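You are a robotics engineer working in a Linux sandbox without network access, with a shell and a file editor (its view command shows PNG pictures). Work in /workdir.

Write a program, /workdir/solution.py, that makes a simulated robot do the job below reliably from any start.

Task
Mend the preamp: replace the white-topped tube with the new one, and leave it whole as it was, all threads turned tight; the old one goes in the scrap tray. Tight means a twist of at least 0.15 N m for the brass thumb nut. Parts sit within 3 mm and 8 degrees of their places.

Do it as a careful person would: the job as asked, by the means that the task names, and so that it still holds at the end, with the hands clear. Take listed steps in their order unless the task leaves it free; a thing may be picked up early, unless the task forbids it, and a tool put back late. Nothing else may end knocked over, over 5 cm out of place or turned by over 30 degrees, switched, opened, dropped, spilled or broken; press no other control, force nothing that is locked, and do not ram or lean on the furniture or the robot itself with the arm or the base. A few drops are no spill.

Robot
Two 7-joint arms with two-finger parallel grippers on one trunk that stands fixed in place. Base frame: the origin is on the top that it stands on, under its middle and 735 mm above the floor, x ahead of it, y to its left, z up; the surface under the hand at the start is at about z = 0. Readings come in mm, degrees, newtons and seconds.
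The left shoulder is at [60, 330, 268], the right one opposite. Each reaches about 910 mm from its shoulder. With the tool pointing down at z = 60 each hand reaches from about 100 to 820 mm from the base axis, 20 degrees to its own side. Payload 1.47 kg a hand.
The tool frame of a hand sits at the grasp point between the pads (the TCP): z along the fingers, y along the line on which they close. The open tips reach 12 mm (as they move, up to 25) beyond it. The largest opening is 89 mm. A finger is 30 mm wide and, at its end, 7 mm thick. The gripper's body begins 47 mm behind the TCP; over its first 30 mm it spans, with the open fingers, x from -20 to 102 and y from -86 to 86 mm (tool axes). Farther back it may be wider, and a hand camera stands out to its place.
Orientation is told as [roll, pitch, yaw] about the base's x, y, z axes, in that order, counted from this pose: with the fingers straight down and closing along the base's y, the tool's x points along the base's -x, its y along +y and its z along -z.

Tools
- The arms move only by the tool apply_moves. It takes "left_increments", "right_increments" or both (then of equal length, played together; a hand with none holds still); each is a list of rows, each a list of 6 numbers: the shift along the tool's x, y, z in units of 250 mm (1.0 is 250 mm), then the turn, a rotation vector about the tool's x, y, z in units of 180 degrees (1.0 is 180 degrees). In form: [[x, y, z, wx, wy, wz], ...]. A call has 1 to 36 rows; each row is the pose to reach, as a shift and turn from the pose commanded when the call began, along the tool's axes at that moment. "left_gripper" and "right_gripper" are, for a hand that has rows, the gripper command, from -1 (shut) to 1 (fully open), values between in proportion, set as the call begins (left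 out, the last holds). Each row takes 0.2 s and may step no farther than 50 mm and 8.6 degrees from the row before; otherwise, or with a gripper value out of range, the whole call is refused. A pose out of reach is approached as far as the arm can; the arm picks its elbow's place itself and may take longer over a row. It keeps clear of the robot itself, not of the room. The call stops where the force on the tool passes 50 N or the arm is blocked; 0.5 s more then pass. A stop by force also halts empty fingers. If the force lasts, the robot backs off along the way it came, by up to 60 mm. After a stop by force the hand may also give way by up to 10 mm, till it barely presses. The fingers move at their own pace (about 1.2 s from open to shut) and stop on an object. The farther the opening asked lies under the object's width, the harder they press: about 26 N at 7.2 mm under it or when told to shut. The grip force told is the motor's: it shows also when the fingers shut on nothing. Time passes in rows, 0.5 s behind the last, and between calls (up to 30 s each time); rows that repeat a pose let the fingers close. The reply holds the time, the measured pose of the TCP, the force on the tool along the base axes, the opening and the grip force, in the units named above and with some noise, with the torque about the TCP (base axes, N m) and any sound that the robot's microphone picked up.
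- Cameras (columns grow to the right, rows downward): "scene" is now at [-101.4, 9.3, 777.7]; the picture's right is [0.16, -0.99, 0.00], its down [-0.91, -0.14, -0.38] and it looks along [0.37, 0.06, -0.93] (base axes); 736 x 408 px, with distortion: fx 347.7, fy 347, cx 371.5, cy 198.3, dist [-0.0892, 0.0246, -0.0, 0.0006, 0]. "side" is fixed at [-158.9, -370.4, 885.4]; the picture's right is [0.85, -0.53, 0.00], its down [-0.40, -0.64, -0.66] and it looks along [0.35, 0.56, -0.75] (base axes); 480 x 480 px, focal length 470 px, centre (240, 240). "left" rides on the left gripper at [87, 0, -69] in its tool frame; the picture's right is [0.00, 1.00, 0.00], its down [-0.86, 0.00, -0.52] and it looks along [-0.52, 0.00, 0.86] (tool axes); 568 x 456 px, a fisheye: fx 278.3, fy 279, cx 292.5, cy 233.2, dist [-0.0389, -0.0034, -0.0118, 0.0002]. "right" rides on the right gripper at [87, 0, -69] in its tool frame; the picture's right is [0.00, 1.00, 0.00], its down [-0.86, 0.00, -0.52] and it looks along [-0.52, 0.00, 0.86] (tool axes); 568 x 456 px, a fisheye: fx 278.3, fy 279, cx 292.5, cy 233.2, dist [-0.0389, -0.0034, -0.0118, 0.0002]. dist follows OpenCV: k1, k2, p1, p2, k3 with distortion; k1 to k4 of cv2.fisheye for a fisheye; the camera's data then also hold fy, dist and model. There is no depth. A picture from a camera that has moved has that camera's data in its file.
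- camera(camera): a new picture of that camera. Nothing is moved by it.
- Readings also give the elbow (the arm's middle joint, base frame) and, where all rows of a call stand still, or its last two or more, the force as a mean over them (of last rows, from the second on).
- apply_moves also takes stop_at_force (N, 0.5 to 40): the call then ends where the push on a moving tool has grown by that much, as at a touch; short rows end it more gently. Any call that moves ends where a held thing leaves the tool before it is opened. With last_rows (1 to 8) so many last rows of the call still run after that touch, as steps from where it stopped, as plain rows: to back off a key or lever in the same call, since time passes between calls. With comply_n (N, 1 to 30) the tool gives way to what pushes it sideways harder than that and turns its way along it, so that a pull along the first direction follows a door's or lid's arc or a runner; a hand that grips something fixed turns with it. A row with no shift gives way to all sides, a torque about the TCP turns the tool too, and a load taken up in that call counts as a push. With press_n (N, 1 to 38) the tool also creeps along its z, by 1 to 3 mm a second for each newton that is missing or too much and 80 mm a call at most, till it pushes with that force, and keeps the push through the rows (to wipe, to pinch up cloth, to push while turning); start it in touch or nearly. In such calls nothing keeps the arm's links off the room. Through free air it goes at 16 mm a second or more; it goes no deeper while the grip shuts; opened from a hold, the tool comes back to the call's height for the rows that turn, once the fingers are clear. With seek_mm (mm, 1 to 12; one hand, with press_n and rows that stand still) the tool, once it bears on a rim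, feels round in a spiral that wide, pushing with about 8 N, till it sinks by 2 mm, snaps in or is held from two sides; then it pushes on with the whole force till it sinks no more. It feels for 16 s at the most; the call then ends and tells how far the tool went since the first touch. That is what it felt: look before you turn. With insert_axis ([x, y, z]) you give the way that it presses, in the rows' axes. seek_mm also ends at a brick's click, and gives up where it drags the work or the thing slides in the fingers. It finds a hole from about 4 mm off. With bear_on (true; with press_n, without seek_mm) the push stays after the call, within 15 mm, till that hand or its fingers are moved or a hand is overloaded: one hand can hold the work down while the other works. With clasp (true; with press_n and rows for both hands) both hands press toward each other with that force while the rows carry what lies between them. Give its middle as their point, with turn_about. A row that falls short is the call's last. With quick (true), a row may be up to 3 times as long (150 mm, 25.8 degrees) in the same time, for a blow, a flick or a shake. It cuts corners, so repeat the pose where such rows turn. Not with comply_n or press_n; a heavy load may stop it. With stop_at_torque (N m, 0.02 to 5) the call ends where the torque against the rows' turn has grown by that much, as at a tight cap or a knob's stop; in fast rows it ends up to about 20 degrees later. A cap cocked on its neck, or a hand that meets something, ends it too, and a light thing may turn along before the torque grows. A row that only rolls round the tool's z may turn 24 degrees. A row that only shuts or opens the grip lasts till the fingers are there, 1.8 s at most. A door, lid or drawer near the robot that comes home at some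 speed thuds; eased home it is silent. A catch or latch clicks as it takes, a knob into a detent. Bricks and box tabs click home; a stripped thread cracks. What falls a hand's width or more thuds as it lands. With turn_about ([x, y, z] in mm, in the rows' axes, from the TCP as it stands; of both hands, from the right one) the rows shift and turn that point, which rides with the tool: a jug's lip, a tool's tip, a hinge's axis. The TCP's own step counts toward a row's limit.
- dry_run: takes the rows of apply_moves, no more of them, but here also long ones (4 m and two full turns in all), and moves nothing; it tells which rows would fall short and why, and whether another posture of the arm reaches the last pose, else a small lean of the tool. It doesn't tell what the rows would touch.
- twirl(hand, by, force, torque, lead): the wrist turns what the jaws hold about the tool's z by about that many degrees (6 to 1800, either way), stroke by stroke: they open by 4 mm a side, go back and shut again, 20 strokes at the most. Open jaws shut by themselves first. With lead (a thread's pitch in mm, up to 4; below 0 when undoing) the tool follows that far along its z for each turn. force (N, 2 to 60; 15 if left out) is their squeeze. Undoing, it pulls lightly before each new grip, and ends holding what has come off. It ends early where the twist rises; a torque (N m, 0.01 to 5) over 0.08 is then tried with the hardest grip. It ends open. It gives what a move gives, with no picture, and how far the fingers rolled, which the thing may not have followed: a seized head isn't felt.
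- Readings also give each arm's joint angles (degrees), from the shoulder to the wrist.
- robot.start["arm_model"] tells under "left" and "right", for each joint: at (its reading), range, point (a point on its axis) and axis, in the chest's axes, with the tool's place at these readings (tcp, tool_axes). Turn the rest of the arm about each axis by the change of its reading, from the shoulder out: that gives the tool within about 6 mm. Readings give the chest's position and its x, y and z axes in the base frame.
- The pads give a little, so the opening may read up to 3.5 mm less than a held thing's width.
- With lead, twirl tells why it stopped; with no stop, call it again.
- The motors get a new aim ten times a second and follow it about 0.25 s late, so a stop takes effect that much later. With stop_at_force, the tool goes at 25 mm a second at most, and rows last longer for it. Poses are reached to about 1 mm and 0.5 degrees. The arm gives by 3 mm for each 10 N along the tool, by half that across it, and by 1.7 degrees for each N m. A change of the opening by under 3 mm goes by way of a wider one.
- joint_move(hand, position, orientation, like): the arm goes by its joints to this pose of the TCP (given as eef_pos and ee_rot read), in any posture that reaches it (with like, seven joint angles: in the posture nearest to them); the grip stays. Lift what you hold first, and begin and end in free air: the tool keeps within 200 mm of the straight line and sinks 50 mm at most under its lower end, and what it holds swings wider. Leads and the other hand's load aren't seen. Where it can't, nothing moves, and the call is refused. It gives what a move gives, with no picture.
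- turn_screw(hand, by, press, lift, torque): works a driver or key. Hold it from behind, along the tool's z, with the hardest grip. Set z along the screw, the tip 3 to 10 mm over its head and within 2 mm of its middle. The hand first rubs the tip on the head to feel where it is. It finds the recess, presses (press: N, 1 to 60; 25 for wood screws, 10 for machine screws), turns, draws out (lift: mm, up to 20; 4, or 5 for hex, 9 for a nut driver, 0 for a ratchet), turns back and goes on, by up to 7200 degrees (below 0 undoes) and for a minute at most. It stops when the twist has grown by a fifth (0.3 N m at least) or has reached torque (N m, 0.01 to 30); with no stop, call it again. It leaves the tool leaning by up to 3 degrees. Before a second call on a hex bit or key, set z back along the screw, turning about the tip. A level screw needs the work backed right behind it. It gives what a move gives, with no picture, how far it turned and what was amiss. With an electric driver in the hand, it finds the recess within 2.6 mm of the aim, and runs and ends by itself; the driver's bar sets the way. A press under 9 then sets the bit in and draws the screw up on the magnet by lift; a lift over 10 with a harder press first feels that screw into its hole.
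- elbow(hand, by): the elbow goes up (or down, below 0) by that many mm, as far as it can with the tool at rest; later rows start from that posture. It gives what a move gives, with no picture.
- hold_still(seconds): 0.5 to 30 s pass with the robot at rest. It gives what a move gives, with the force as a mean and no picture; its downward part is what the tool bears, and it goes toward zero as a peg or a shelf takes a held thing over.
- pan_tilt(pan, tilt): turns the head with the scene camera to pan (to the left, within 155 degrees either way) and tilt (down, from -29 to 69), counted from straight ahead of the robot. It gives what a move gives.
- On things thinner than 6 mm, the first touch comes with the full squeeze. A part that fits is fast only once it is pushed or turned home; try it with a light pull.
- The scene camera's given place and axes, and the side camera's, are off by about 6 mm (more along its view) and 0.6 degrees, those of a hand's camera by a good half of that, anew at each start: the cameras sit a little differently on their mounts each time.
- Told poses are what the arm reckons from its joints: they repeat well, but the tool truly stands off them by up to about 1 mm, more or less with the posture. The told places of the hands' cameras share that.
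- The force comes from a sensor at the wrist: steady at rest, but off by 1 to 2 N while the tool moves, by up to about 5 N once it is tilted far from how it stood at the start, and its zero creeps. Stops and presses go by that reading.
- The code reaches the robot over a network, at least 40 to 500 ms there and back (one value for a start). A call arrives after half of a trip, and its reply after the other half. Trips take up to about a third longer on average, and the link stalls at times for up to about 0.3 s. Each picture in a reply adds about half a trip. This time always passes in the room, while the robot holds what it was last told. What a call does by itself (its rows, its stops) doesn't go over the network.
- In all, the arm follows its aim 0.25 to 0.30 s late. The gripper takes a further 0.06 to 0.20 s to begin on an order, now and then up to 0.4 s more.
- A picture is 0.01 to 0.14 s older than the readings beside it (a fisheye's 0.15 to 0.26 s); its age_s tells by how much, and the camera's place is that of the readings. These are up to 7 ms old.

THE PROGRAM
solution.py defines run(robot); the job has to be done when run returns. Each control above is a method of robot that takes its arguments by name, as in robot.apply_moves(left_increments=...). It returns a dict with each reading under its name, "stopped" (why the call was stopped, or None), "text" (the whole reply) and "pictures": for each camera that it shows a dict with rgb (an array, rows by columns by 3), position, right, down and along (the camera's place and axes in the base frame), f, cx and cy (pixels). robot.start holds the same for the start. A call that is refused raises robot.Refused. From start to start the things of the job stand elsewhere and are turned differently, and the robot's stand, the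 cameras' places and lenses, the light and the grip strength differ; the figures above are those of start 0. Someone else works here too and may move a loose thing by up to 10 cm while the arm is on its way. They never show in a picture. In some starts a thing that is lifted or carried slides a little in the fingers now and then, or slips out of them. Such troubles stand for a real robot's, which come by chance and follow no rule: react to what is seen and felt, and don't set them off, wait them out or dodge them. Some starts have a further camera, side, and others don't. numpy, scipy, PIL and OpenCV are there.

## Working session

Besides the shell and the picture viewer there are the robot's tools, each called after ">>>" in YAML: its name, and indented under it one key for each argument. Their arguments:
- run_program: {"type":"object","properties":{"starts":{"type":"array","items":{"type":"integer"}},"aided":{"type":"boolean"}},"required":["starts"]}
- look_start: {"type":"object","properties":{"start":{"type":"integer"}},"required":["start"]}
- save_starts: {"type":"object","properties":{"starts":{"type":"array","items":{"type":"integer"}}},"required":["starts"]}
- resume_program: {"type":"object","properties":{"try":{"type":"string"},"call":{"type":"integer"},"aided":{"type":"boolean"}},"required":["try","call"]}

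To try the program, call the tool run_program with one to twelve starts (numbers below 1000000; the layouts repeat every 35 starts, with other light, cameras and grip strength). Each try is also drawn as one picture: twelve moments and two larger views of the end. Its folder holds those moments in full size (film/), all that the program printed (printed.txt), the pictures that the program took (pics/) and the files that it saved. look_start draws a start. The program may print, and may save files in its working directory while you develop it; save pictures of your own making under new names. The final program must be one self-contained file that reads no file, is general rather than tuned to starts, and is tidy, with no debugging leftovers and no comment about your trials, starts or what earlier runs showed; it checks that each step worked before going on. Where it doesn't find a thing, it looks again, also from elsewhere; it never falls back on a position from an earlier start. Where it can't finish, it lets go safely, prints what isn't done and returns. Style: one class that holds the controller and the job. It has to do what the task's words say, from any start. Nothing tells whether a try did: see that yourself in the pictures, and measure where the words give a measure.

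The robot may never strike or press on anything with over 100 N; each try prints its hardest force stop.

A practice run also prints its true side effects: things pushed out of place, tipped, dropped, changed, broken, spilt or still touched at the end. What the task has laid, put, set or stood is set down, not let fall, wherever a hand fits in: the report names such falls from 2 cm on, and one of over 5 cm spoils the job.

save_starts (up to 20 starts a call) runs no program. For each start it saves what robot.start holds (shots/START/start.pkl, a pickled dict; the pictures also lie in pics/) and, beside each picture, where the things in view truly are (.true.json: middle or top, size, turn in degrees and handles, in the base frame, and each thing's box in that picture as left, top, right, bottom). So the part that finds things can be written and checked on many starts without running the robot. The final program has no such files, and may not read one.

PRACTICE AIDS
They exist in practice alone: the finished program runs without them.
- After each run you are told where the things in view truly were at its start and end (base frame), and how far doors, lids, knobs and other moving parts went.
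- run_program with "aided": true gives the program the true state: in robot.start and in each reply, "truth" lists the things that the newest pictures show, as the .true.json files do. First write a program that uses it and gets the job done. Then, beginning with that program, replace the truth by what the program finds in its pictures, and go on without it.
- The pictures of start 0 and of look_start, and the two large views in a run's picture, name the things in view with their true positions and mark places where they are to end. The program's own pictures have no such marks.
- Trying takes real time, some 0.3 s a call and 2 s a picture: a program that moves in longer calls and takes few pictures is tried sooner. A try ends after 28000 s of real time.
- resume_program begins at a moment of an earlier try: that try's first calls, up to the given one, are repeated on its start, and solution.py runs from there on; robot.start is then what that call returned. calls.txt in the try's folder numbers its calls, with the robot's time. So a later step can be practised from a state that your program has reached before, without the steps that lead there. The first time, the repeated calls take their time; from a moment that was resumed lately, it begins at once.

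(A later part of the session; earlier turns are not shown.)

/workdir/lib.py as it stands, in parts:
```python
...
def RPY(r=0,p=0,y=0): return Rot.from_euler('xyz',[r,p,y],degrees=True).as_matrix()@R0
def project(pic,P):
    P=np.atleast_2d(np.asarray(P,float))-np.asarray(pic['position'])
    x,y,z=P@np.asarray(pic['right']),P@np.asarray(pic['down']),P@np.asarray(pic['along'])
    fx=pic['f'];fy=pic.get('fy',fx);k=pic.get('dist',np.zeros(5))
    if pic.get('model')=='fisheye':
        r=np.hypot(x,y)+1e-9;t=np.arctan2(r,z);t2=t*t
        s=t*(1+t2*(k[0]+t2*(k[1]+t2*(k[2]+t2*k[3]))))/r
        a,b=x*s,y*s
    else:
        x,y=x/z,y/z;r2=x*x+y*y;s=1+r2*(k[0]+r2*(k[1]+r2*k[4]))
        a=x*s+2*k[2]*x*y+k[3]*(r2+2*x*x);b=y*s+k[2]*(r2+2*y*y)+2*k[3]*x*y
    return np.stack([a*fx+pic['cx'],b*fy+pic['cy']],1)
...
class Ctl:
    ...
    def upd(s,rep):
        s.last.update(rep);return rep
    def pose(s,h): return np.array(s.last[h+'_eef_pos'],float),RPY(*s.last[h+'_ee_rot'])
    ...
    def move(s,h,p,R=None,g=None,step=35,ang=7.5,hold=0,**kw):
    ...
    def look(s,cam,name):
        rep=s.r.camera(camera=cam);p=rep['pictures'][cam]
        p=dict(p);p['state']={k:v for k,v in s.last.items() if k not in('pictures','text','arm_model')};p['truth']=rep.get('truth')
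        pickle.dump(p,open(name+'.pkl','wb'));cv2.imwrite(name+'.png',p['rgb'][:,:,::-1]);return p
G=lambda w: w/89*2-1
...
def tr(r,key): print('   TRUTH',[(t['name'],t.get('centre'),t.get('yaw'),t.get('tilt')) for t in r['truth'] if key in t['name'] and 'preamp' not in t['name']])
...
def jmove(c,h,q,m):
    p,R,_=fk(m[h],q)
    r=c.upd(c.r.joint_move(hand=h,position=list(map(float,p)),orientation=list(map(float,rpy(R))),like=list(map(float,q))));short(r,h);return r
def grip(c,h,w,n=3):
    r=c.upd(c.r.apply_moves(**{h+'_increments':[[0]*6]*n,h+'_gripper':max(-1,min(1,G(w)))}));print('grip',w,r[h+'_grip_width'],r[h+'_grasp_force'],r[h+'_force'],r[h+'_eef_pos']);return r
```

View /workdir/v/a.png

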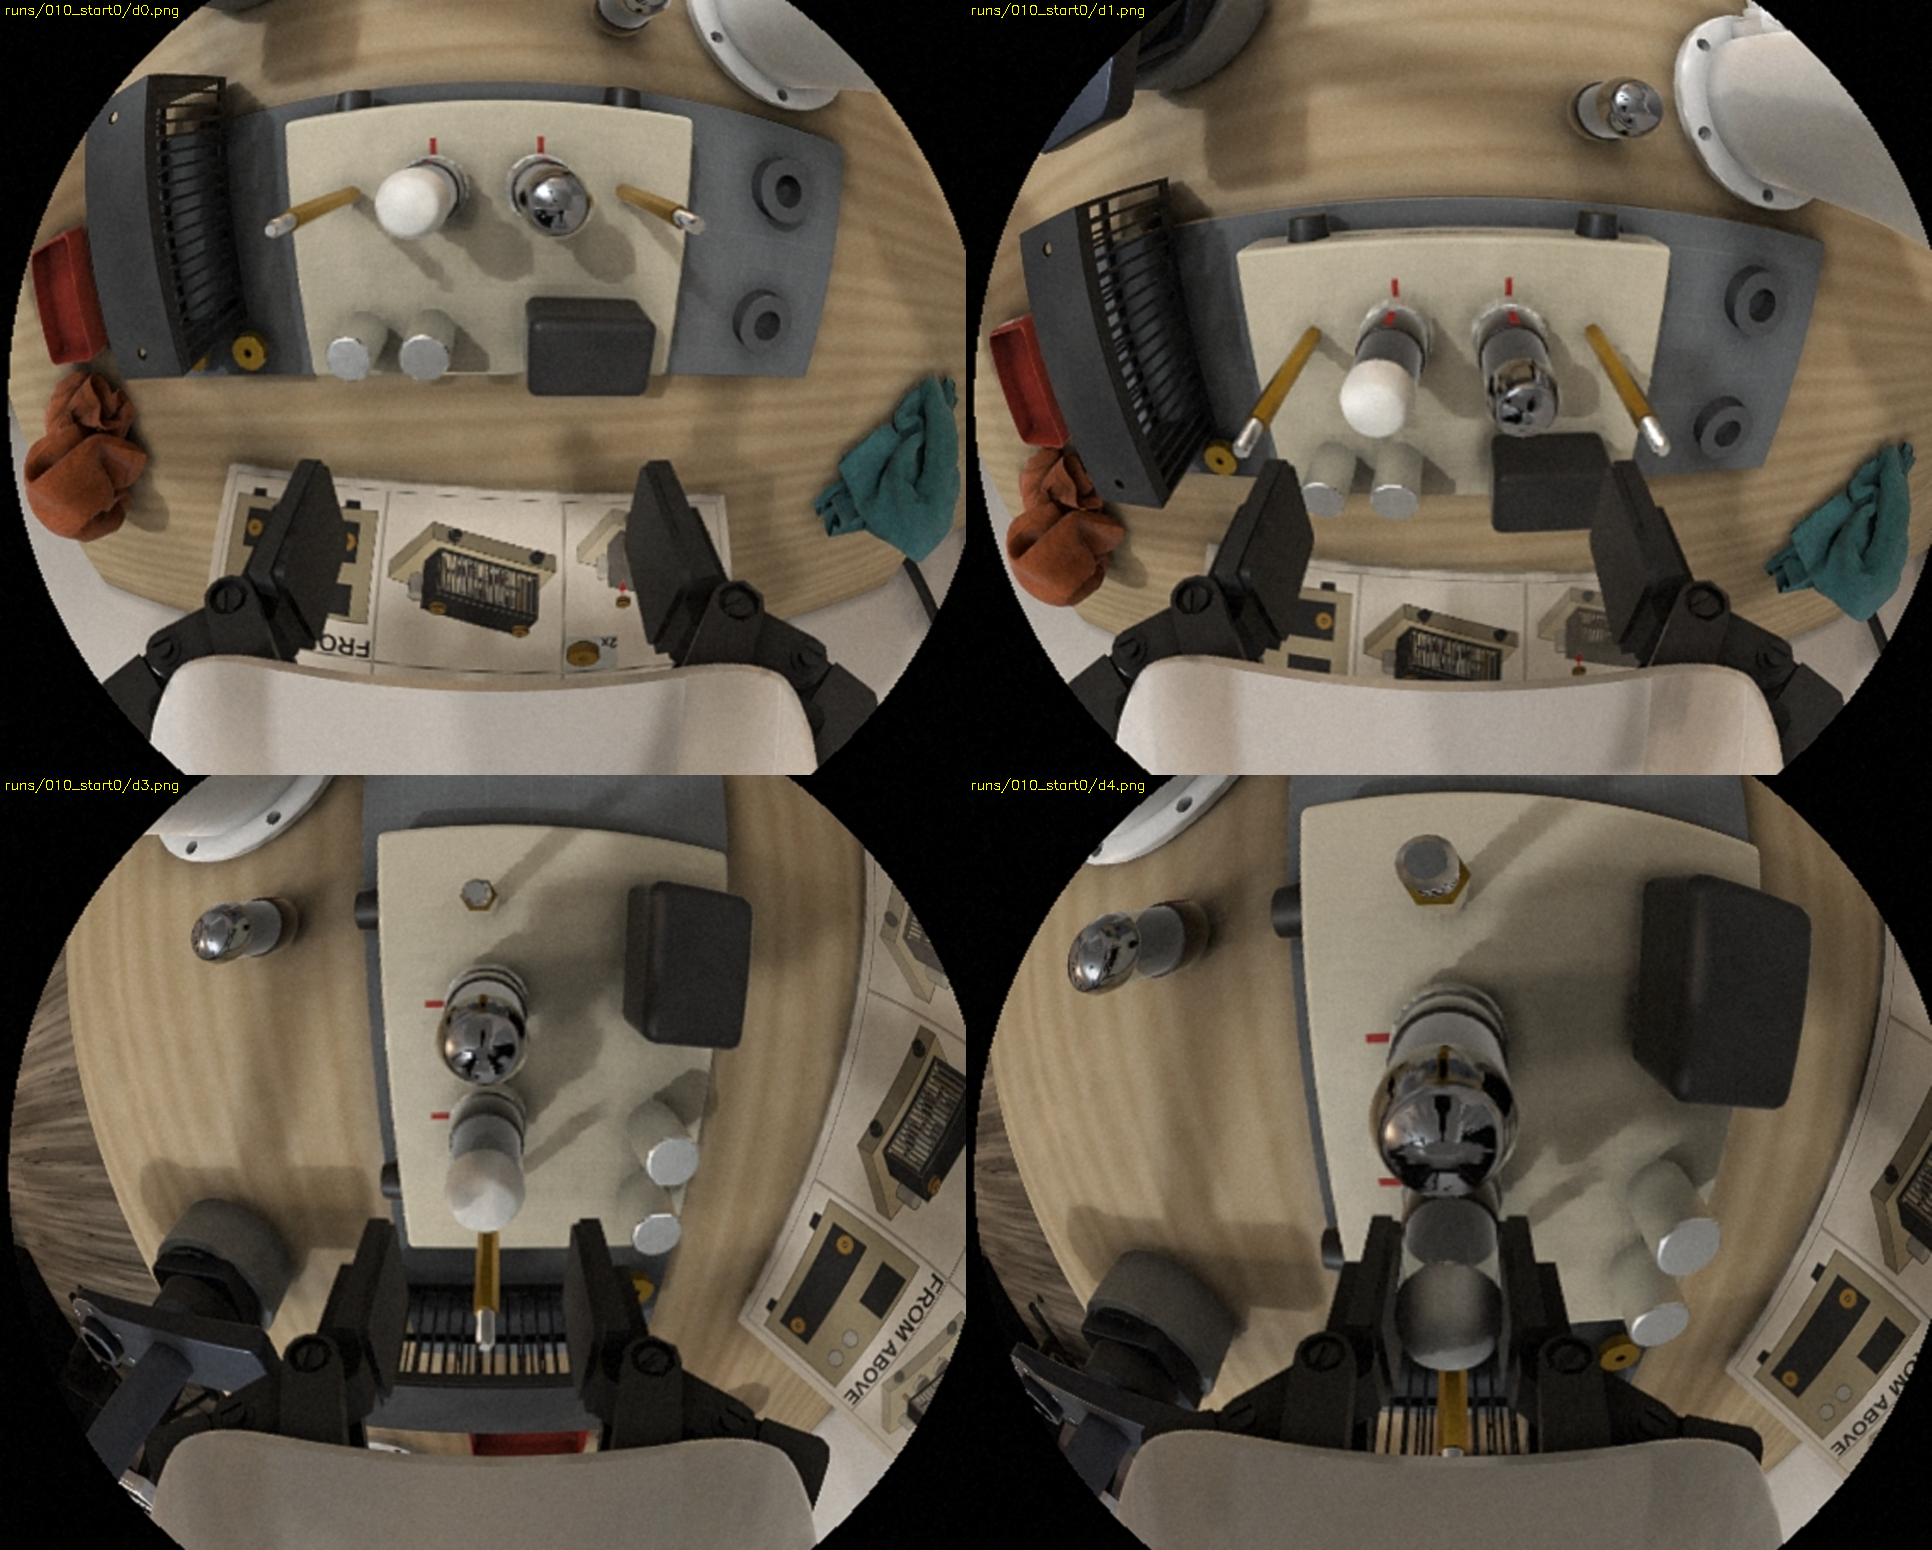

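```bash
cd /workdir; cat > solution.py <<'E'
import sys,os
sys.path.insert(0,'/workdir')
from lib import *
def run(robot):
    c=Ctl(robot)
    c.upd(robot.hold_still(seconds=0.5))
    c.move('right',[195,124,220],RPY(0,0,-90));c.look('right','e0')
    c.move('right',[229,-220,220],RPY(0,0,0));c.look('right','e1')
    c.move('right',[229,-220,85],RPY(0,0,0))
    r=c.move('right',[229,-220,55],RPY(0,0,0),step=2,stop_at_force=3);tr(r,'white')
    grip(c,'right',45)
    r=c.move('right',[229,-220,200],RPY(0,0,0),step=10);tr(r,'white');c.look('right','e2')
    c.move('right',[260,124,200],RPY(0,0,0))
    c.move('right',[260,124,165],RPY(0,0,0));c.look('right','e3')
    c.move('right',[195,124,165],RPY(0,0,0));c.look('right','e4')
    c.move('right',[195,124,110],RPY(0,0,-60),g=G(20));c.look('right','e5')
    c.move('right',[195,124,200],RPY(0,0,-60))
    c.move('right',[195,-30,200],RPY(0,0,0))
    robot.pan_tilt(pan=20,tilt=69);c.look('scene','e6')
    for p,rot in [([87,220,70],[0,0,45]),([87,220,70],[20,0,0]),([87,220,70],[30,0,0]),([87,220,70],[20,0,90]),([87,220,70],[30,15,0])]:
        R=RPY(*rot);R=Rot.from_euler('xy',rot[:2],degrees=True).as_matrix()@RPY(0,0,rot[2])
        rows=c.rows('right',[120,100,220],R,4000,400)+c.rows('right',np.array(p)-R[:,2]*80,R,4000,400)+c.rows('right',p,R,4000,400)
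        print(rot,robot.dry_run(right_increments=rows)['text'])
E
```

```text
(no output)
```

>>> resume_program:
  try: "010_start0"
  call: 61
  aided: true

```text
start 0: the program ran to its end; ended at 567 s after 26 calls; force stops 0; side effects: none; picture: runs/011_start0/film.png
truly, at the start (base frame, mm): tube cage middle [195.0, 150.0, 81.0], turned -90.0 degrees; tube middle [195.0, 176.0, 77.0], turned -90.0 degrees; tube middle [87.0, 220.0, 37.0], turned 159.0 degrees; brass thumb nut middle [195.0, 218.0, 129.0], turned -90.0 degrees; brass thumb nut middle [195.0, 82.0, 129.0], turned -90.0 degrees; white-topped tube middle [195.0, 124.0, 77.0], turned -90.0 degrees; scrap tray top [229.0, -220.0, 4.0], turned -89.0 degrees; teal band t-shirt middle [405.0, 572.0, 36.0], its own corners (two of the hem, then the upper outer ends) [[326.0, 572.0, 2.0], [398.0, 583.0, 2.0], [452.0, 479.0, 1.0], [350.0, 655.0, 1.0]], the middle of its top edge [487.0, 559.0, 5.0], 19% lying open; preamp leaflet middle [511.0, 132.0, 133.0], turned -94.0 degrees; tube preamp middle [219.0, 150.0, 72.0], turned -90.0 degrees; preamp board middle [225.0, 150.0, 12.0], turned -90.0 degrees
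truly, at the end (base frame, mm): tube cage middle [187.0, -39.0, 51.0], turned 0.0 degrees; tube middle [195.0, 176.0, 77.0], turned -90.0 degrees; tube middle [87.0, 220.0, 37.0], turned 159.0 degrees; brass thumb nut middle [291.0, -10.0, 16.0], turned 157.0 degrees; brass thumb nut middle [291.0, -60.0, 16.0], turned -92.0 degrees; white-topped tube middle [231.0, -220.0, 41.0], turned 8.0 degrees; scrap tray top [229.0, -220.0, 4.0], turned -89.0 degrees; tube preamp middle [219.0, 150.0, 72.0], turned -90.0 degrees; preamp board middle [225.0, 150.0, 12.0], turned -90.0 degrees; scrap tray middle [229.0, -220.0, 14.0], turned -89.0 degrees; orange band t-shirt middle [395.0, -272.0, 36.0], its own corners (two of the hem, then the upper outer ends) [[474.0, -273.0, 2.0], [402.0, -283.0, 2.0], [348.0, -180.0, 1.0], [450.0, -355.0, 1.0]], the middle of its top edge [313.0, -259.0, 5.0], 19% lying open; preamp leaflet middle [511.0, 132.0, 133.0], turned -94.0 degrees
move right [195 124 220] -> [194.8, 123.4, 219.9] [0.0, 0.1, -89.9] F [-0.1, 0.0, -0.9] w 26.6 25.8 stop None t 530.0
move right [ 229 -220  220] -> [228.8, -220.1, 219.0] [0.2, -0.1, -0.3] F [-0.4, -0.2, -0.7] w 26.6 26.5 stop None t 534.3
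move right [ 229 -220   85] -> [229.5, -220.2, 86.3] [-0.2, 0.0, 0.3] F [-0.1, -0.1, 0.0] w 26.6 25.8 stop None t 537.0
move right [ 229 -220   55] -> [228.8, -220.1, 70.9] [-0.2, 0.0, 0.3] F [-0.1, 0.3, 0.5] w 26.6 26.5 stop stopped in row 10 (right hand): the force on the tool changed by as much as was asked; the commanded pose now lies on the row's line, as far along as the tool got t 539.9
   TRUTH [('white-topped tube', [231.0, -220.0, 41.0], 8.0, 0)]
grip 45 44.8 0.1 [-0.2, 0.1, 0.0] [228.8, -220.1, 70.8]
move right [ 229 -220  200] -> [229.4, -220.5, 200.4] [0.2, 0.1, -0.2] F [-0.2, 0.4, 0.3] w 44.8 0.1 stop None t 545.7
   TRUTH [('white-topped tube', [231.0, -220.0, 41.0], 8.0, 0)]
move right [260 124 200] -> [260.3, 125.1, 199.1] [0.0, 0.2, -0.2] F [-0.4, 0.0, 0.3] w 44.8 0.0 stop None t 549.6
move right [260 124 165] -> [260.1, 122.6, 166.1] [-0.3, 0.0, 0.3] F [0.1, 0.2, -0.1] w 44.8 0.0 stop None t 550.9
move right [195 124 165] -> [195.3, 124.0, 164.5] [0.4, -0.5, 0.0] F [-0.6, 0.3, 0.3] w 44.8 0.1 stop None t 553.2
move right [195 124 110] -> [193.8, 124.3, 109.0] [-0.3, 0.0, -60.3] F [0.1, -0.1, -0.3] w 19.6 0.0 stop None t 557.0
move right [195 124 200] -> [195.8, 123.7, 200.7] [-0.1, 0.1, -59.8] F [0.2, -0.2, -0.3] w 19.6 0.1 stop None t 559.5
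move right [195 -30 200] -> [194.9, -29.6, 199.4] [0.0, -0.1, 0.0] F [0.1, 0.2, -0.3] w 19.6 0.1 stop None t 562.3
[0, 0, 45] right hand would fall short: row 2, 3 (row 2: the arm would meet the other arm; short by 18.0 mm and 0.0 degrees; no clear posture reaches the last pose from here; it does with the tool turned by [11.0, 11.0, 0.0] degrees about the base axes)
[20, 0, 0] every row is in reach
[30, 0, 0] every row is in reach
[20, 0, 90] right hand would fall short: row 2, 3 (row 2: joint 1, 7 at its end (1 is at the shoulder); short by 29.0 mm and 0.0 degrees; another posture of the arm reaches the last pose)
[30, 15, 0] every row is in reach
```

```bash
cd /workdir; tail -8 runs/011_start0/calls.txt; python3 -c "
import cv2,numpy as np
d='runs/011_start0/'
def cr(n,x,y,w,s): return cv2.resize(cv2.imread(d+n+'.png')[y:y+w,x:x+w],(s,s),interpolation=cv2.INTER_CUBIC)
cv2.imwrite('v/a.png',np.vstack([np.hstack([cr('e0',170,170,240,600),cr('e1',170,130,280,600),cr('e2',190,110,200,600)]),np.hstack([cr('e3',220,40,160,600),cr('e4',220,130,160,600),cr('e5',190,140,200,600)])]))
"
```

```text
80 562.3 s apply_moves
81 563.9 s pan_tilt
82 564.4 s camera
83 565.2 s dry_run
84 565.6 s dry_run
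85 566.2 s dry_run
86 566.7 s dry_run
87 567.2 s dry_run
```

View /workdir/v/a.png

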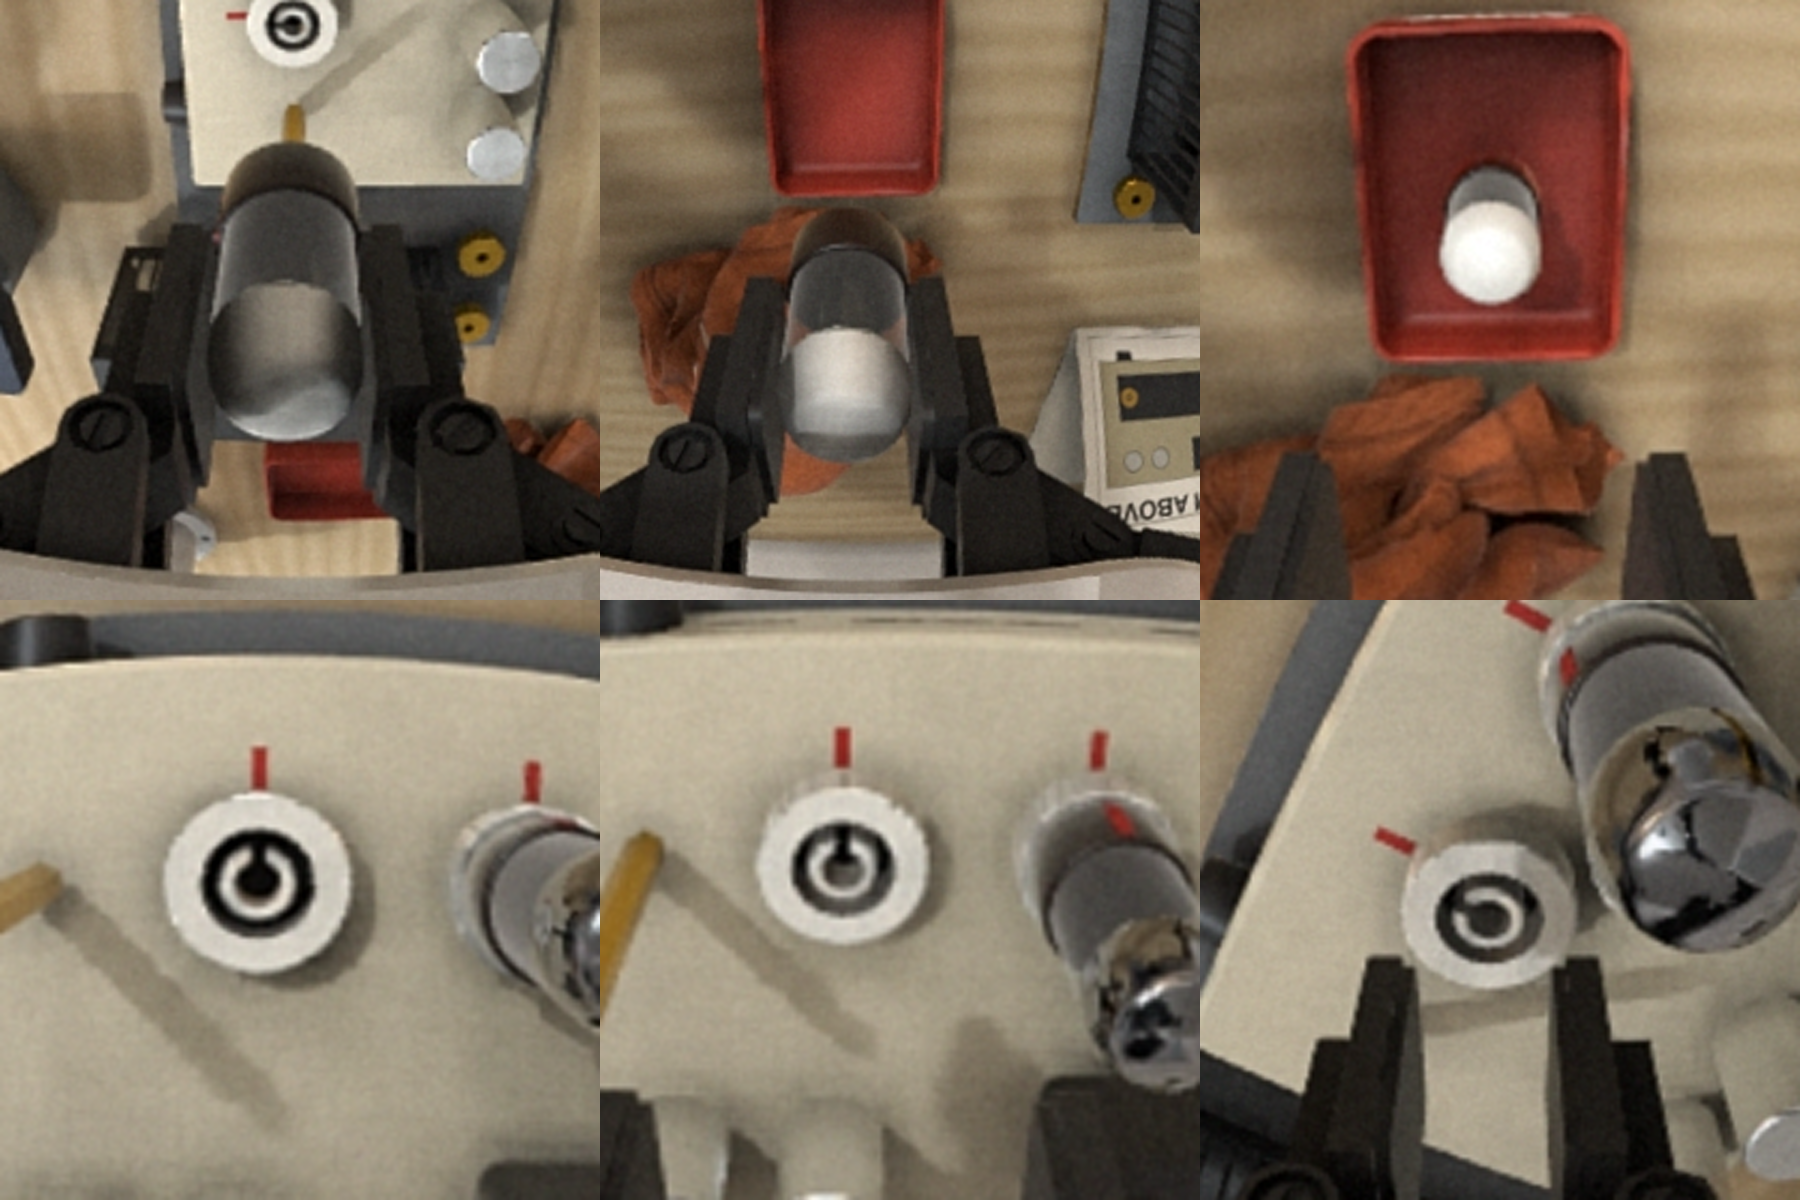

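```bash
cd /workdir; cat > solution.py <<'E'
import sys,os
sys.path.insert(0,'/workdir')
from lib import *
def new(r): return [t for t in r['truth'] if t['name']=='tube' and abs(t['centre'][1]-176)>3][0]
def run(robot):
    c=Ctl(robot)
    c.upd(robot.hold_still(seconds=0.5))
    R=Rot.from_euler('x',20,degrees=True).as_matrix()@RPY(0,0,-90)
    p=np.array([87,220,52.])-R[:,2]*14
    c.move('right',[150,120,220],R,g=G(50))
    c.move('right',p-R[:,2]*90,R);c.look('right','f0')
    for k in range(5): c.move('right',p-R[:,2]*90,R)
    c.move('right',p,R,step=8,stop_at_force=4)
    r=grip(c,'right',0,6);print(new(r));c.look('right','f1')
    c.move('right',p+[0,0,30],R,step=8)
    c.move('right',p+[0,-60,150],R)
    R2=Rot.from_euler('z',-60,degrees=True).as_matrix()@R
    c.move('right',[350,50,220],R2)
    r=c.move('right',[350,50,80],R2);print(new(r))
    r=c.move('right',[350,50,55],R2,step=1.5,stop_at_force=2);print(new(r))
    r=grip(c,'right',50);print(new(r))
    p,_=c.pose('right')
    r=c.move('right',p-R2[:,2]*80,R2,step=10);print(new(r))
    t=new(r);x,y,_=t['centre']
    for k,yaw in enumerate([-120,-200,-40,40]):
        c.move('right',[x,y,130],RPY(0,0,yaw));c.look('right',f'g{k}')
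E
```

```text
(no output)
```

>>> resume_program:
  try: "011_start0"
  call: 82
  aided: true

```text
start 0: the program ran to its end; ended at 612 s after 27 calls; force stops 0; side effects: none; picture: runs/012_start0/film.png
truly, at the start (base frame, mm): tube cage middle [195.0, 150.0, 81.0], turned -90.0 degrees; tube middle [195.0, 176.0, 77.0], turned -90.0 degrees; tube middle [87.0, 220.0, 37.0], turned 159.0 degrees; brass thumb nut middle [195.0, 218.0, 129.0], turned -90.0 degrees; brass thumb nut middle [195.0, 82.0, 129.0], turned -90.0 degrees; white-topped tube middle [195.0, 124.0, 77.0], turned -90.0 degrees; scrap tray top [229.0, -220.0, 4.0], turned -89.0 degrees; teal band t-shirt middle [405.0, 572.0, 36.0], its own corners (two of the hem, then the upper outer ends) [[326.0, 572.0, 2.0], [398.0, 583.0, 2.0], [452.0, 479.0, 1.0], [350.0, 655.0, 1.0]], the middle of its top edge [487.0, 559.0, 5.0], 19% lying open; preamp leaflet middle [511.0, 132.0, 133.0], turned -94.0 degrees; tube preamp middle [219.0, 150.0, 72.0], turned -90.0 degrees; preamp board middle [225.0, 150.0, 12.0], turned -90.0 degrees
truly, at the end (base frame, mm): tube cage middle [187.0, -39.0, 51.0], turned 0.0 degrees; tube middle [193.0, 176.0, 78.0], turned -90.0 degrees; tube middle [87.0, 220.0, 37.0], turned 159.0 degrees; brass thumb nut middle [291.0, -10.0, 16.0], turned 157.0 degrees; brass thumb nut middle [291.0, -60.0, 16.0], turned -92.0 degrees; white-topped tube middle [231.0, -220.0, 41.0], turned 0.0 degrees; scrap tray top [229.0, -220.0, 4.0], turned -89.0 degrees; tube preamp middle [219.0, 150.0, 72.0], turned -90.0 degrees; preamp board middle [225.0, 150.0, 12.0], turned -90.0 degrees; preamp leaflet middle [511.0, 132.0, 133.0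], turned -94.0 degrees; microphone foot middle [250.0, 410.0, -216.0], turned -90.0 degrees; microphone board middle [250.0, 410.0, -227.0], turned -90.0 degrees
0.0, -89.9] F [-0.7, -0.2, 0.0] w 49.6 0.0 stop None t 575.4
move right [ 87.  184.4 149.7] -> [91.9, 179.8, 155.2] [0.0, 20.0, -89.9] F [-0.6, -0.3, -0.1] w 49.6 0.0 stop None t 576.7
move right [ 87.  184.4 149.7] -> [91.9, 179.8, 155.2] [0.0, 20.0, -89.9] F [-0.6, -0.2, -0.3] w 49.6 0.0 stop None t 578.0
move right [ 87.  184.4 149.7] -> [91.9, 179.8, 155.2] [0.0, 20.0, -89.9] F [-0.6, 0.1, -0.1] w 49.6 0.0 stop None t 579.2
move right [ 87.  215.2  65.2] -> [91.9, 179.8, 155.2] [0.0, 20.0, -89.9] F [-0.5, 0.0, -0.2] w 49.6 0.0 stop None t 580.4
grip 0 0.0 19.1 [-0.1, 0.1, -0.2] [91.9, 179.8, 155.1]
{'name': 'tube', 'centre': [87.0, 220.0, 37.0], 'size': [30.0, 30.0, 74.0], 'yaw': 159.0, 'tilt': 0, 'foot_top_z': [0.0, 74.0]}
move right [ 87.  215.2  95.2] -> [91.8, 179.8, 155.1] [0.0, 20.0, -90.0] F [0.1, 0.2, -0.1] w 0.0 19.7 stop None t 585.5
move right [ 87.  155.2 215.2] -> [87.5, 154.8, 214.1] [0.0, 20.0, -90.1] F [-0.3, -0.2, -0.2] w 0.0 19.8 stop None t 587.0
move right [350  50 220] -> [349.4, 50.0, 220.6] [0.2, 19.8, -149.9] F [-0.1, 0.1, 0.0] w 0.0 19.6 stop None t 589.8
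move right [350  50  80] -> [349.9, 50.6, 80.2] [-0.2, 19.8, -150.0] F [-0.6, 0.1, -0.2] w 0.0 20.0 stop None t 592.1
{'name': 'tube', 'centre': [87.0, 220.0, 37.0], 'size': [30.0, 30.0, 74.0], 'yaw': 159.0, 'tilt': 0, 'foot_top_z': [0.0, 74.0]}
move right [350  50  55] -> [350.0, 49.8, 54.7] [0.0, 20.2, -149.9] F [-0.1, 0.1, 0.1] w 0.0 19.9 stop None t 596.5
{'name': 'tube', 'centre': [87.0, 220.0, 37.0], 'size': [30.0, 30.0, 74.0], 'yaw': 159.0, 'tilt': 0, 'foot_top_z': [0.0, 74.0]}
grip 50 50.0 0.1 [0.1, 0.1, -0.1] [350.0, 49.8, 54.8]
{'name': 'tube', 'centre': [87.0, 220.0, 37.0], 'size': [30.0, 30.0, 74.0], 'yaw': 159.0, 'tilt': 0, 'foot_top_z': [0.0, 74.0]}
move right [326.3  36.1 130. ] -> [325.9, 36.8, 130.3] [0.3, 19.9, -150.2] F [-0.2, 0.3, 0.3] w 50.0 0.0 stop None t 602.0
{'name': 'tube', 'centre': [87.0, 220.0, 37.0], 'size': [30.0, 30.0, 74.0], 'yaw': 159.0, 'tilt': 0, 'foot_top_z': [0.0, 74.0]}
move right [ 87. 220. 130.] -> [97.4, 212.0, 130.5] [0.3, 0.8, -121.0] F [-0.2, 0.5, 0.3] w 50.0 0.1 stop None t 604.9
move right [ 87. 220. 130.] -> [97.5, 211.9, 130.4] [0.3, 0.8, -121.6] F [-0.1, 0.3, 0.1] w 50.0 0.0 stop None t 607.0
move right [ 87. 220. 130.] -> [95.8, 212.3, 130.3] [0.3, 0.8, -114.6] F [-0.3, 0.4, 0.0] w 50.0 0.0 stop None t 609.3
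move right [ 87. 220. 130.] -> [95.9, 212.3, 130.3] [0.3, 0.8, -114.6] F [-0.3, 0.3, 0.0] w 50.0 0.0 stop None t 611.3
```

```bash
cd /workdir; cat > solution.py <<'E'
import sys,os
sys.path.insert(0,'/workdir')
from lib import *
def run(robot):
    c=Ctl(robot)
    c.move('right',[330,-150,400],RPY(0,0,0))
    c.move('left',[300,90,520],RPY(0,0,0))
    al=np.array([.517,0,-.856]);dn=np.array([.856,0,.517])
    P=np.array([213,90,589])+al*270-dn*30+[0,70,0]
    z=np.array([0,1.,0])
    for name,x in [('y',al),('x',-dn)]:
        R=np.stack([x,np.cross(z,x),z],1)
        c.move('right',P-[0,150,0],R)
        c.move('right',P,R)
        for w in ([89,50,27] if name=='y' else [50]):
            grip(c,'right',w,6);c.look('left',f'h{name}{w}')
    c.move('right',P-[0,150,0],R)
    c.move('right',[300,-100,300],RPY(0,0,0))
    for k in range(6): c.move('right',[300,-100,250],RPY(0,0,0))
    for k in range(6): c.move('right',[280,-50,200],RPY(0,0,-30),hold=3)
    p,R=c.pose('right')
    for k in range(8):
        r=c.upd(robot.apply_moves(right_increments=[[0.2/250,0,0,0,0,0]]*2));print(r['right_eef_pos'],r['right_ee_rot'])
    for k in range(3):
        r=c.upd(robot.hold_still(seconds=2));print(r['right_eef_pos'],r['right_ee_rot'])
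E
```

```text
(no output)
```

>>> run_program:
  starts: [0]
  aided: true

```text
start 0: the program ran to its end; ended at 81 s after 39 calls; force stops 0; side effects: none; picture: runs/013_start0/film.png
truly, at the start (base frame, mm): tube cage middle [195.0, 150.0, 81.0], turned -90.0 degrees; tube middle [195.0, 176.0, 77.0], turned -90.0 degrees; tube middle [87.0, 220.0, 37.0], turned 159.0 degrees; brass thumb nut middle [195.0, 218.0, 129.0], turned -90.0 degrees; brass thumb nut middle [195.0, 82.0, 129.0], turned -90.0 degrees; white-topped tube middle [195.0, 124.0, 77.0], turned -90.0 degrees; scrap tray top [229.0, -220.0, 4.0], turned -89.0 degrees; teal band t-shirt middle [405.0, 572.0, 36.0], its own corners (two of the hem, then the upper outer ends) [[326.0, 572.0, 2.0], [398.0, 583.0, 2.0], [452.0, 479.0, 1.0], [350.0, 655.0, 1.0]], the middle of its top edge [487.0, 559.0, 5.0], 19% lying open; preamp leaflet middle [511.0, 132.0, 133.0], turned -94.0 degrees; tube preamp middle [219.0, 150.0, 72.0], turned -90.0 degrees; preamp board middle [225.0, 150.0, 12.0], turned -90.0 degrees
truly, at the end (base frame, mm): tube cage middle [195.0, 150.0, 81.0], turned -90.0 degrees; tube middle [87.0, 220.0, 37.0], turned 159.0 degrees; brass thumb nut middle [195.0, 218.0, 129.0], turned -90.0 degrees; brass thumb nut middle [195.0, 82.0, 129.0], turned -90.0 degrees; scrap tray top [229.0, -220.0, 4.0], turned -89.0 degrees; scrap tray middle [229.0, -220.0, 14.0], turned -89.0 degrees; tube preamp middle [219.0, 150.0, 72.0], turned -90.0 degrees; preamp board middle [225.0, 150.0, 12.0], turned -90.0 degrees; orange band t-shirt middle [395.0, -272.0, 36.0], its own corners (two of the hem, then the upper outer ends) [[474.0, -273.0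, 2.0], [402.0, -283.0, 2.0], [348.0, -180.0, 1.0], [450.0, -355.0, 1.0]], the middle of its top edge [313.0, -259.0, 5.0], 19% lying open; preamp leaflet middle [511.0, 132.0, 133.0], turned -94.0 degrees
rip 50 50.0 0.2 [-0.5, 0.1, -0.5] [327.2, 160.1, 341.3]
grip 27 26.6 0.0 [-0.4, 0.1, -0.2] [327.2, 160.2, 341.3]
move right [326.9  10.  342.4] -> [326.3, 10.2, 343.0] [89.7, -31.2, -0.1] F [-0.3, -0.1, -0.3] w 26.6 0.1 stop None t 27.0
move right [326.9 160.  342.4] -> [326.4, 159.4, 343.0] [90.1, -31.2, 0.1] F [-0.3, -0.1, -0.3] w 26.6 0.1 stop None t 29.1
grip 50 50.0 0.1 [-0.2, 0.2, -0.4] [326.2, 159.4, 342.6]
move right [326.9  10.  342.4] -> [328.0, 10.2, 342.4] [90.1, -31.3, -0.1] F [-0.6, 0.8, -0.8] w 50.0 0.0 stop None t 34.7
move right [ 300 -100  300] -> [299.5, -99.6, 300.0] [-0.2, 0.3, 0.0] F [-0.2, 0.2, 0.0] w 50.0 0.1 stop None t 38.5
move right [ 300 -100  250] -> [300.0, -100.0, 249.7] [0.2, 0.0, 0.0] F [0.2, 0.0, -0.3] w 50.0 0.1 stop None t 40.0
move right [ 300 -100  250] -> [300.0, -100.1, 249.7] [0.3, -0.1, 0.0] F [-0.1, 0.1, -0.2] w 50.0 0.1 stop None t 41.3
move right [ 300 -100  250] -> [300.2, -99.8, 250.8] [-0.2, -0.1, 0.0] F [-0.3, 0.0, -0.2] w 50.0 0.0 stop None t 42.6
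move right [ 300 -100  250] -> [300.2, -99.8, 249.7] [-0.2, -0.1, 0.0] F [-0.2, 0.2, 0.2] w 50.0 0.1 stop None t 43.9
move right [ 300 -100  250] -> [300.3, -99.8, 249.8] [0.2, 0.5, 0.0] F [0.0, 0.2, 0.3] w 50.0 0.0 stop None t 45.2
move right [ 300 -100  250] -> [299.3, -100.1, 249.5] [-0.2, -0.3, 0.0] F [0.0, -0.1, -0.3] w 50.0 0.1 stop None t 46.6
move right [280 -50 200] -> [280.2, -49.9, 200.6] [0.0, 0.0, -30.0] F [-0.3, 0.0, 0.2] w 50.0 0.0 stop None t 49.3
move right [280 -50 200] -> [280.2, -49.9, 200.7] [0.1, 0.1, -29.9] F [-0.3, 0.2, 0.3] w 50.0 0.1 stop None t 51.2
move right [280 -50 200] -> [280.4, -50.2, 199.4] [0.1, 0.1, -29.9] F [-0.4, 0.4, 0.1] w 50.0 0.1 stop None t 53.0
move right [280 -50 200] -> [279.5, -50.2, 199.5] [0.1, 0.1, -29.9] F [-0.2, 0.5, 0.3] w 50.0 0.1 stop None t 55.0
move right [280 -50 200] -> [280.2, -49.8, 200.4] [-0.3, -0.3, -30.4] F [0.2, -0.1, -0.1] w 50.0 0.1 stop None t 57.0
move right [280 -50 200] -> [279.5, -50.2, 200.3] [0.1, 0.1, -29.9] F [-0.1, 0.2, -0.4] w 50.0 0.0 stop None t 59.0
[279.5, -50.2, 200.3] [0.1, 0.0, -29.9]
[279.6, -50.2, 200.3] [0.1, 0.0, -29.9]
[279.5, -50.2, 200.3] [0.1, 0.0, -29.9]
[279.6, -50.2, 200.3] [0.1, 0.0, -29.9]
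[279.5, -50.2, 200.3] [0.1, 0.0, -29.9]
[278.2, -49.2, 200.2] [0.1, 0.0, -29.9]
[278.2, -49.2, 200.3] [0.1, 0.0, -29.9]
[278.2, -49.2, 200.3] [0.1, 0.0, -29.9]
[278.2, -49.2, 200.3] [0.1, 0.0, -29.9]
[278.2, -49.2, 200.3] [0.1, 0.0, -29.9]
[278.2, -49.2, 200.3] [0.1, 0.0, -29.9]
```

```bash
cd /workdir; cat > t1.py <<'E'
from lib import *
out=[]
for n in ['hy89','hy50','hy27','hx50']:
    p=pickle.load(open(f'runs/013_start0/{n}.pkl','rb'));s=p['state']
    t=np.array(s['right_eef_pos']);R=RPY(*s['right_ee_rot'])
    k=2.2;zz,aa=np.meshgrid(np.arange(-300,50,1/k),np.arange(-125,125,1/k))
    ax=R[:,1] if 'y' in n[1] else R[:,0]
    P=t+zz.reshape(-1,1)*R[:,2]+aa.reshape(-1,1)*ax
    uv=project(p,P).reshape(*zz.shape,2).astype(np.float32)
    im=cv2.remap(p['rgb'][:,:,::-1],uv[...,0],uv[...,1],cv2.INTER_CUBIC)
    im=(255*(im/255.)**.7).astype(np.uint8)
    for z in range(-300,50,25):
        u=int((z+300)*k);cv2.line(im,(u,0),(u,im.shape[0]),(0,200,0),1);cv2.putText(im,str(z),(u+2,12),0,.4,(0,0,255))
    for a in range(-125,125,25):
        u=int((a+125)*k);cv2.line(im,(0,u),(im.shape[1],u),(0,200,0),1);cv2.putText(im,str(a),(2,u+12),0,.4,(0,0,255))
    out.append(im);print(R.T@(p['position']-t))
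cv2.imwrite('v/a.png',np.vstack([np.hstack(out[:2]),np.hstack(out[2:])]))
E
python3 t1.py
```

```text
[-271.6  -28.2  -70. ]
[-271.7  -28.3  -69.9]
[-271.8  -28.2  -69.8]
[-30.  270.2 -68.6]
```

View /workdir/v/a.png

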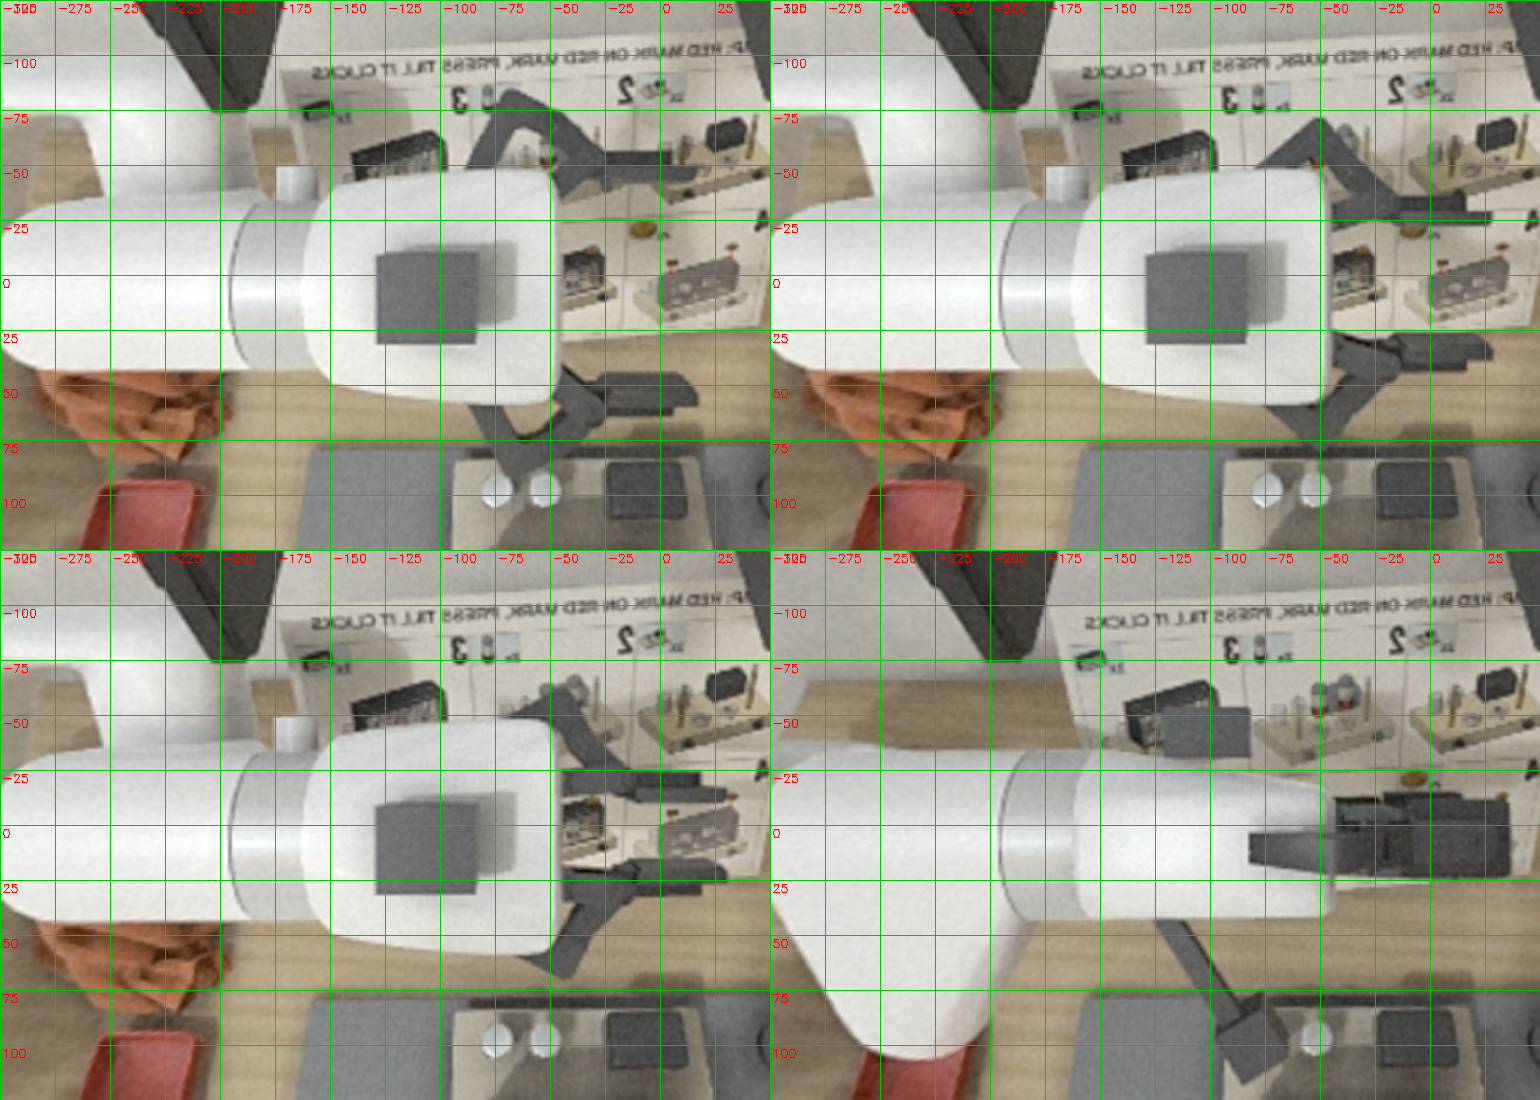

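```bash
cd /workdir; cat >> lib.py <<'E'
def yawmove(c,h,p,y0,y1):
    p0,_=c.pose(h);n=int(np.ceil(abs(y1-y0)/100)) or 1
    for i in range(1,n+1): r=c.move(h,p0+(np.array(p)-p0)*i/n,RPY(0,0,y0+(y1-y0)*i/n))
    return r
E
cat > solution.py <<'E'
import sys,os
sys.path.insert(0,'/workdir')
from lib import *
def run(robot):
    c=Ctl(robot);m=robot.start['arm_model']
    T=robot.start['truth']
    C=np.array([t for t in T if t['name']=='tube cage'][0]['centre'])*[1,1,0]
    N=np.array([t for t in T if t['name']=='tube' and t['centre'][2]<70][0]['centre'])
    c.move('right',[300,-100,330],RPY(0,0,0))
    y0=0
    for k,(d,y) in enumerate([((130,200,290),0),((100,330,290),90),((60,270,290),180),((110,190,290),260)]):
        yawmove(c,'left',C+d,y0,y);y0=y;c.look('left',f'L{k}')
    if N[1]>C[1]+90:
        for k,y in enumerate([250,180,110]):
            p=np.array([max(N[0],60+np.sqrt(max(0,230**2-(N[1]-330)**2))),N[1],170])
            yawmove(c,'left',p,y0,y);y0=y;c.look('left',f'N{k}')
        c.move('left',p+[0,0,130])
    jmove(c,'left',[-155,25,0,95,0,60,0],m)
    c.look('scene','S0')
    y0=0
    for k,(d,y) in enumerate([((10,-60,260),0),((40,-10,210),40),((30,0,210),-90),((0,0,210),-180),((30,-20,260),-250)]):
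        yawmove(c,'right',C+d,y0,y);y0=y;c.look('right',f'R{k}')
    if N[1]<=C[1]+90:
        for k,y in enumerate([-250,-180,-120]):
            p=np.array([max(N[0],150),min(N[1],160),200])
            yawmove(c,'right',p,y0,y);y0=y;c.look('right',f'N{k}')
E
```

```text
(no output)
```

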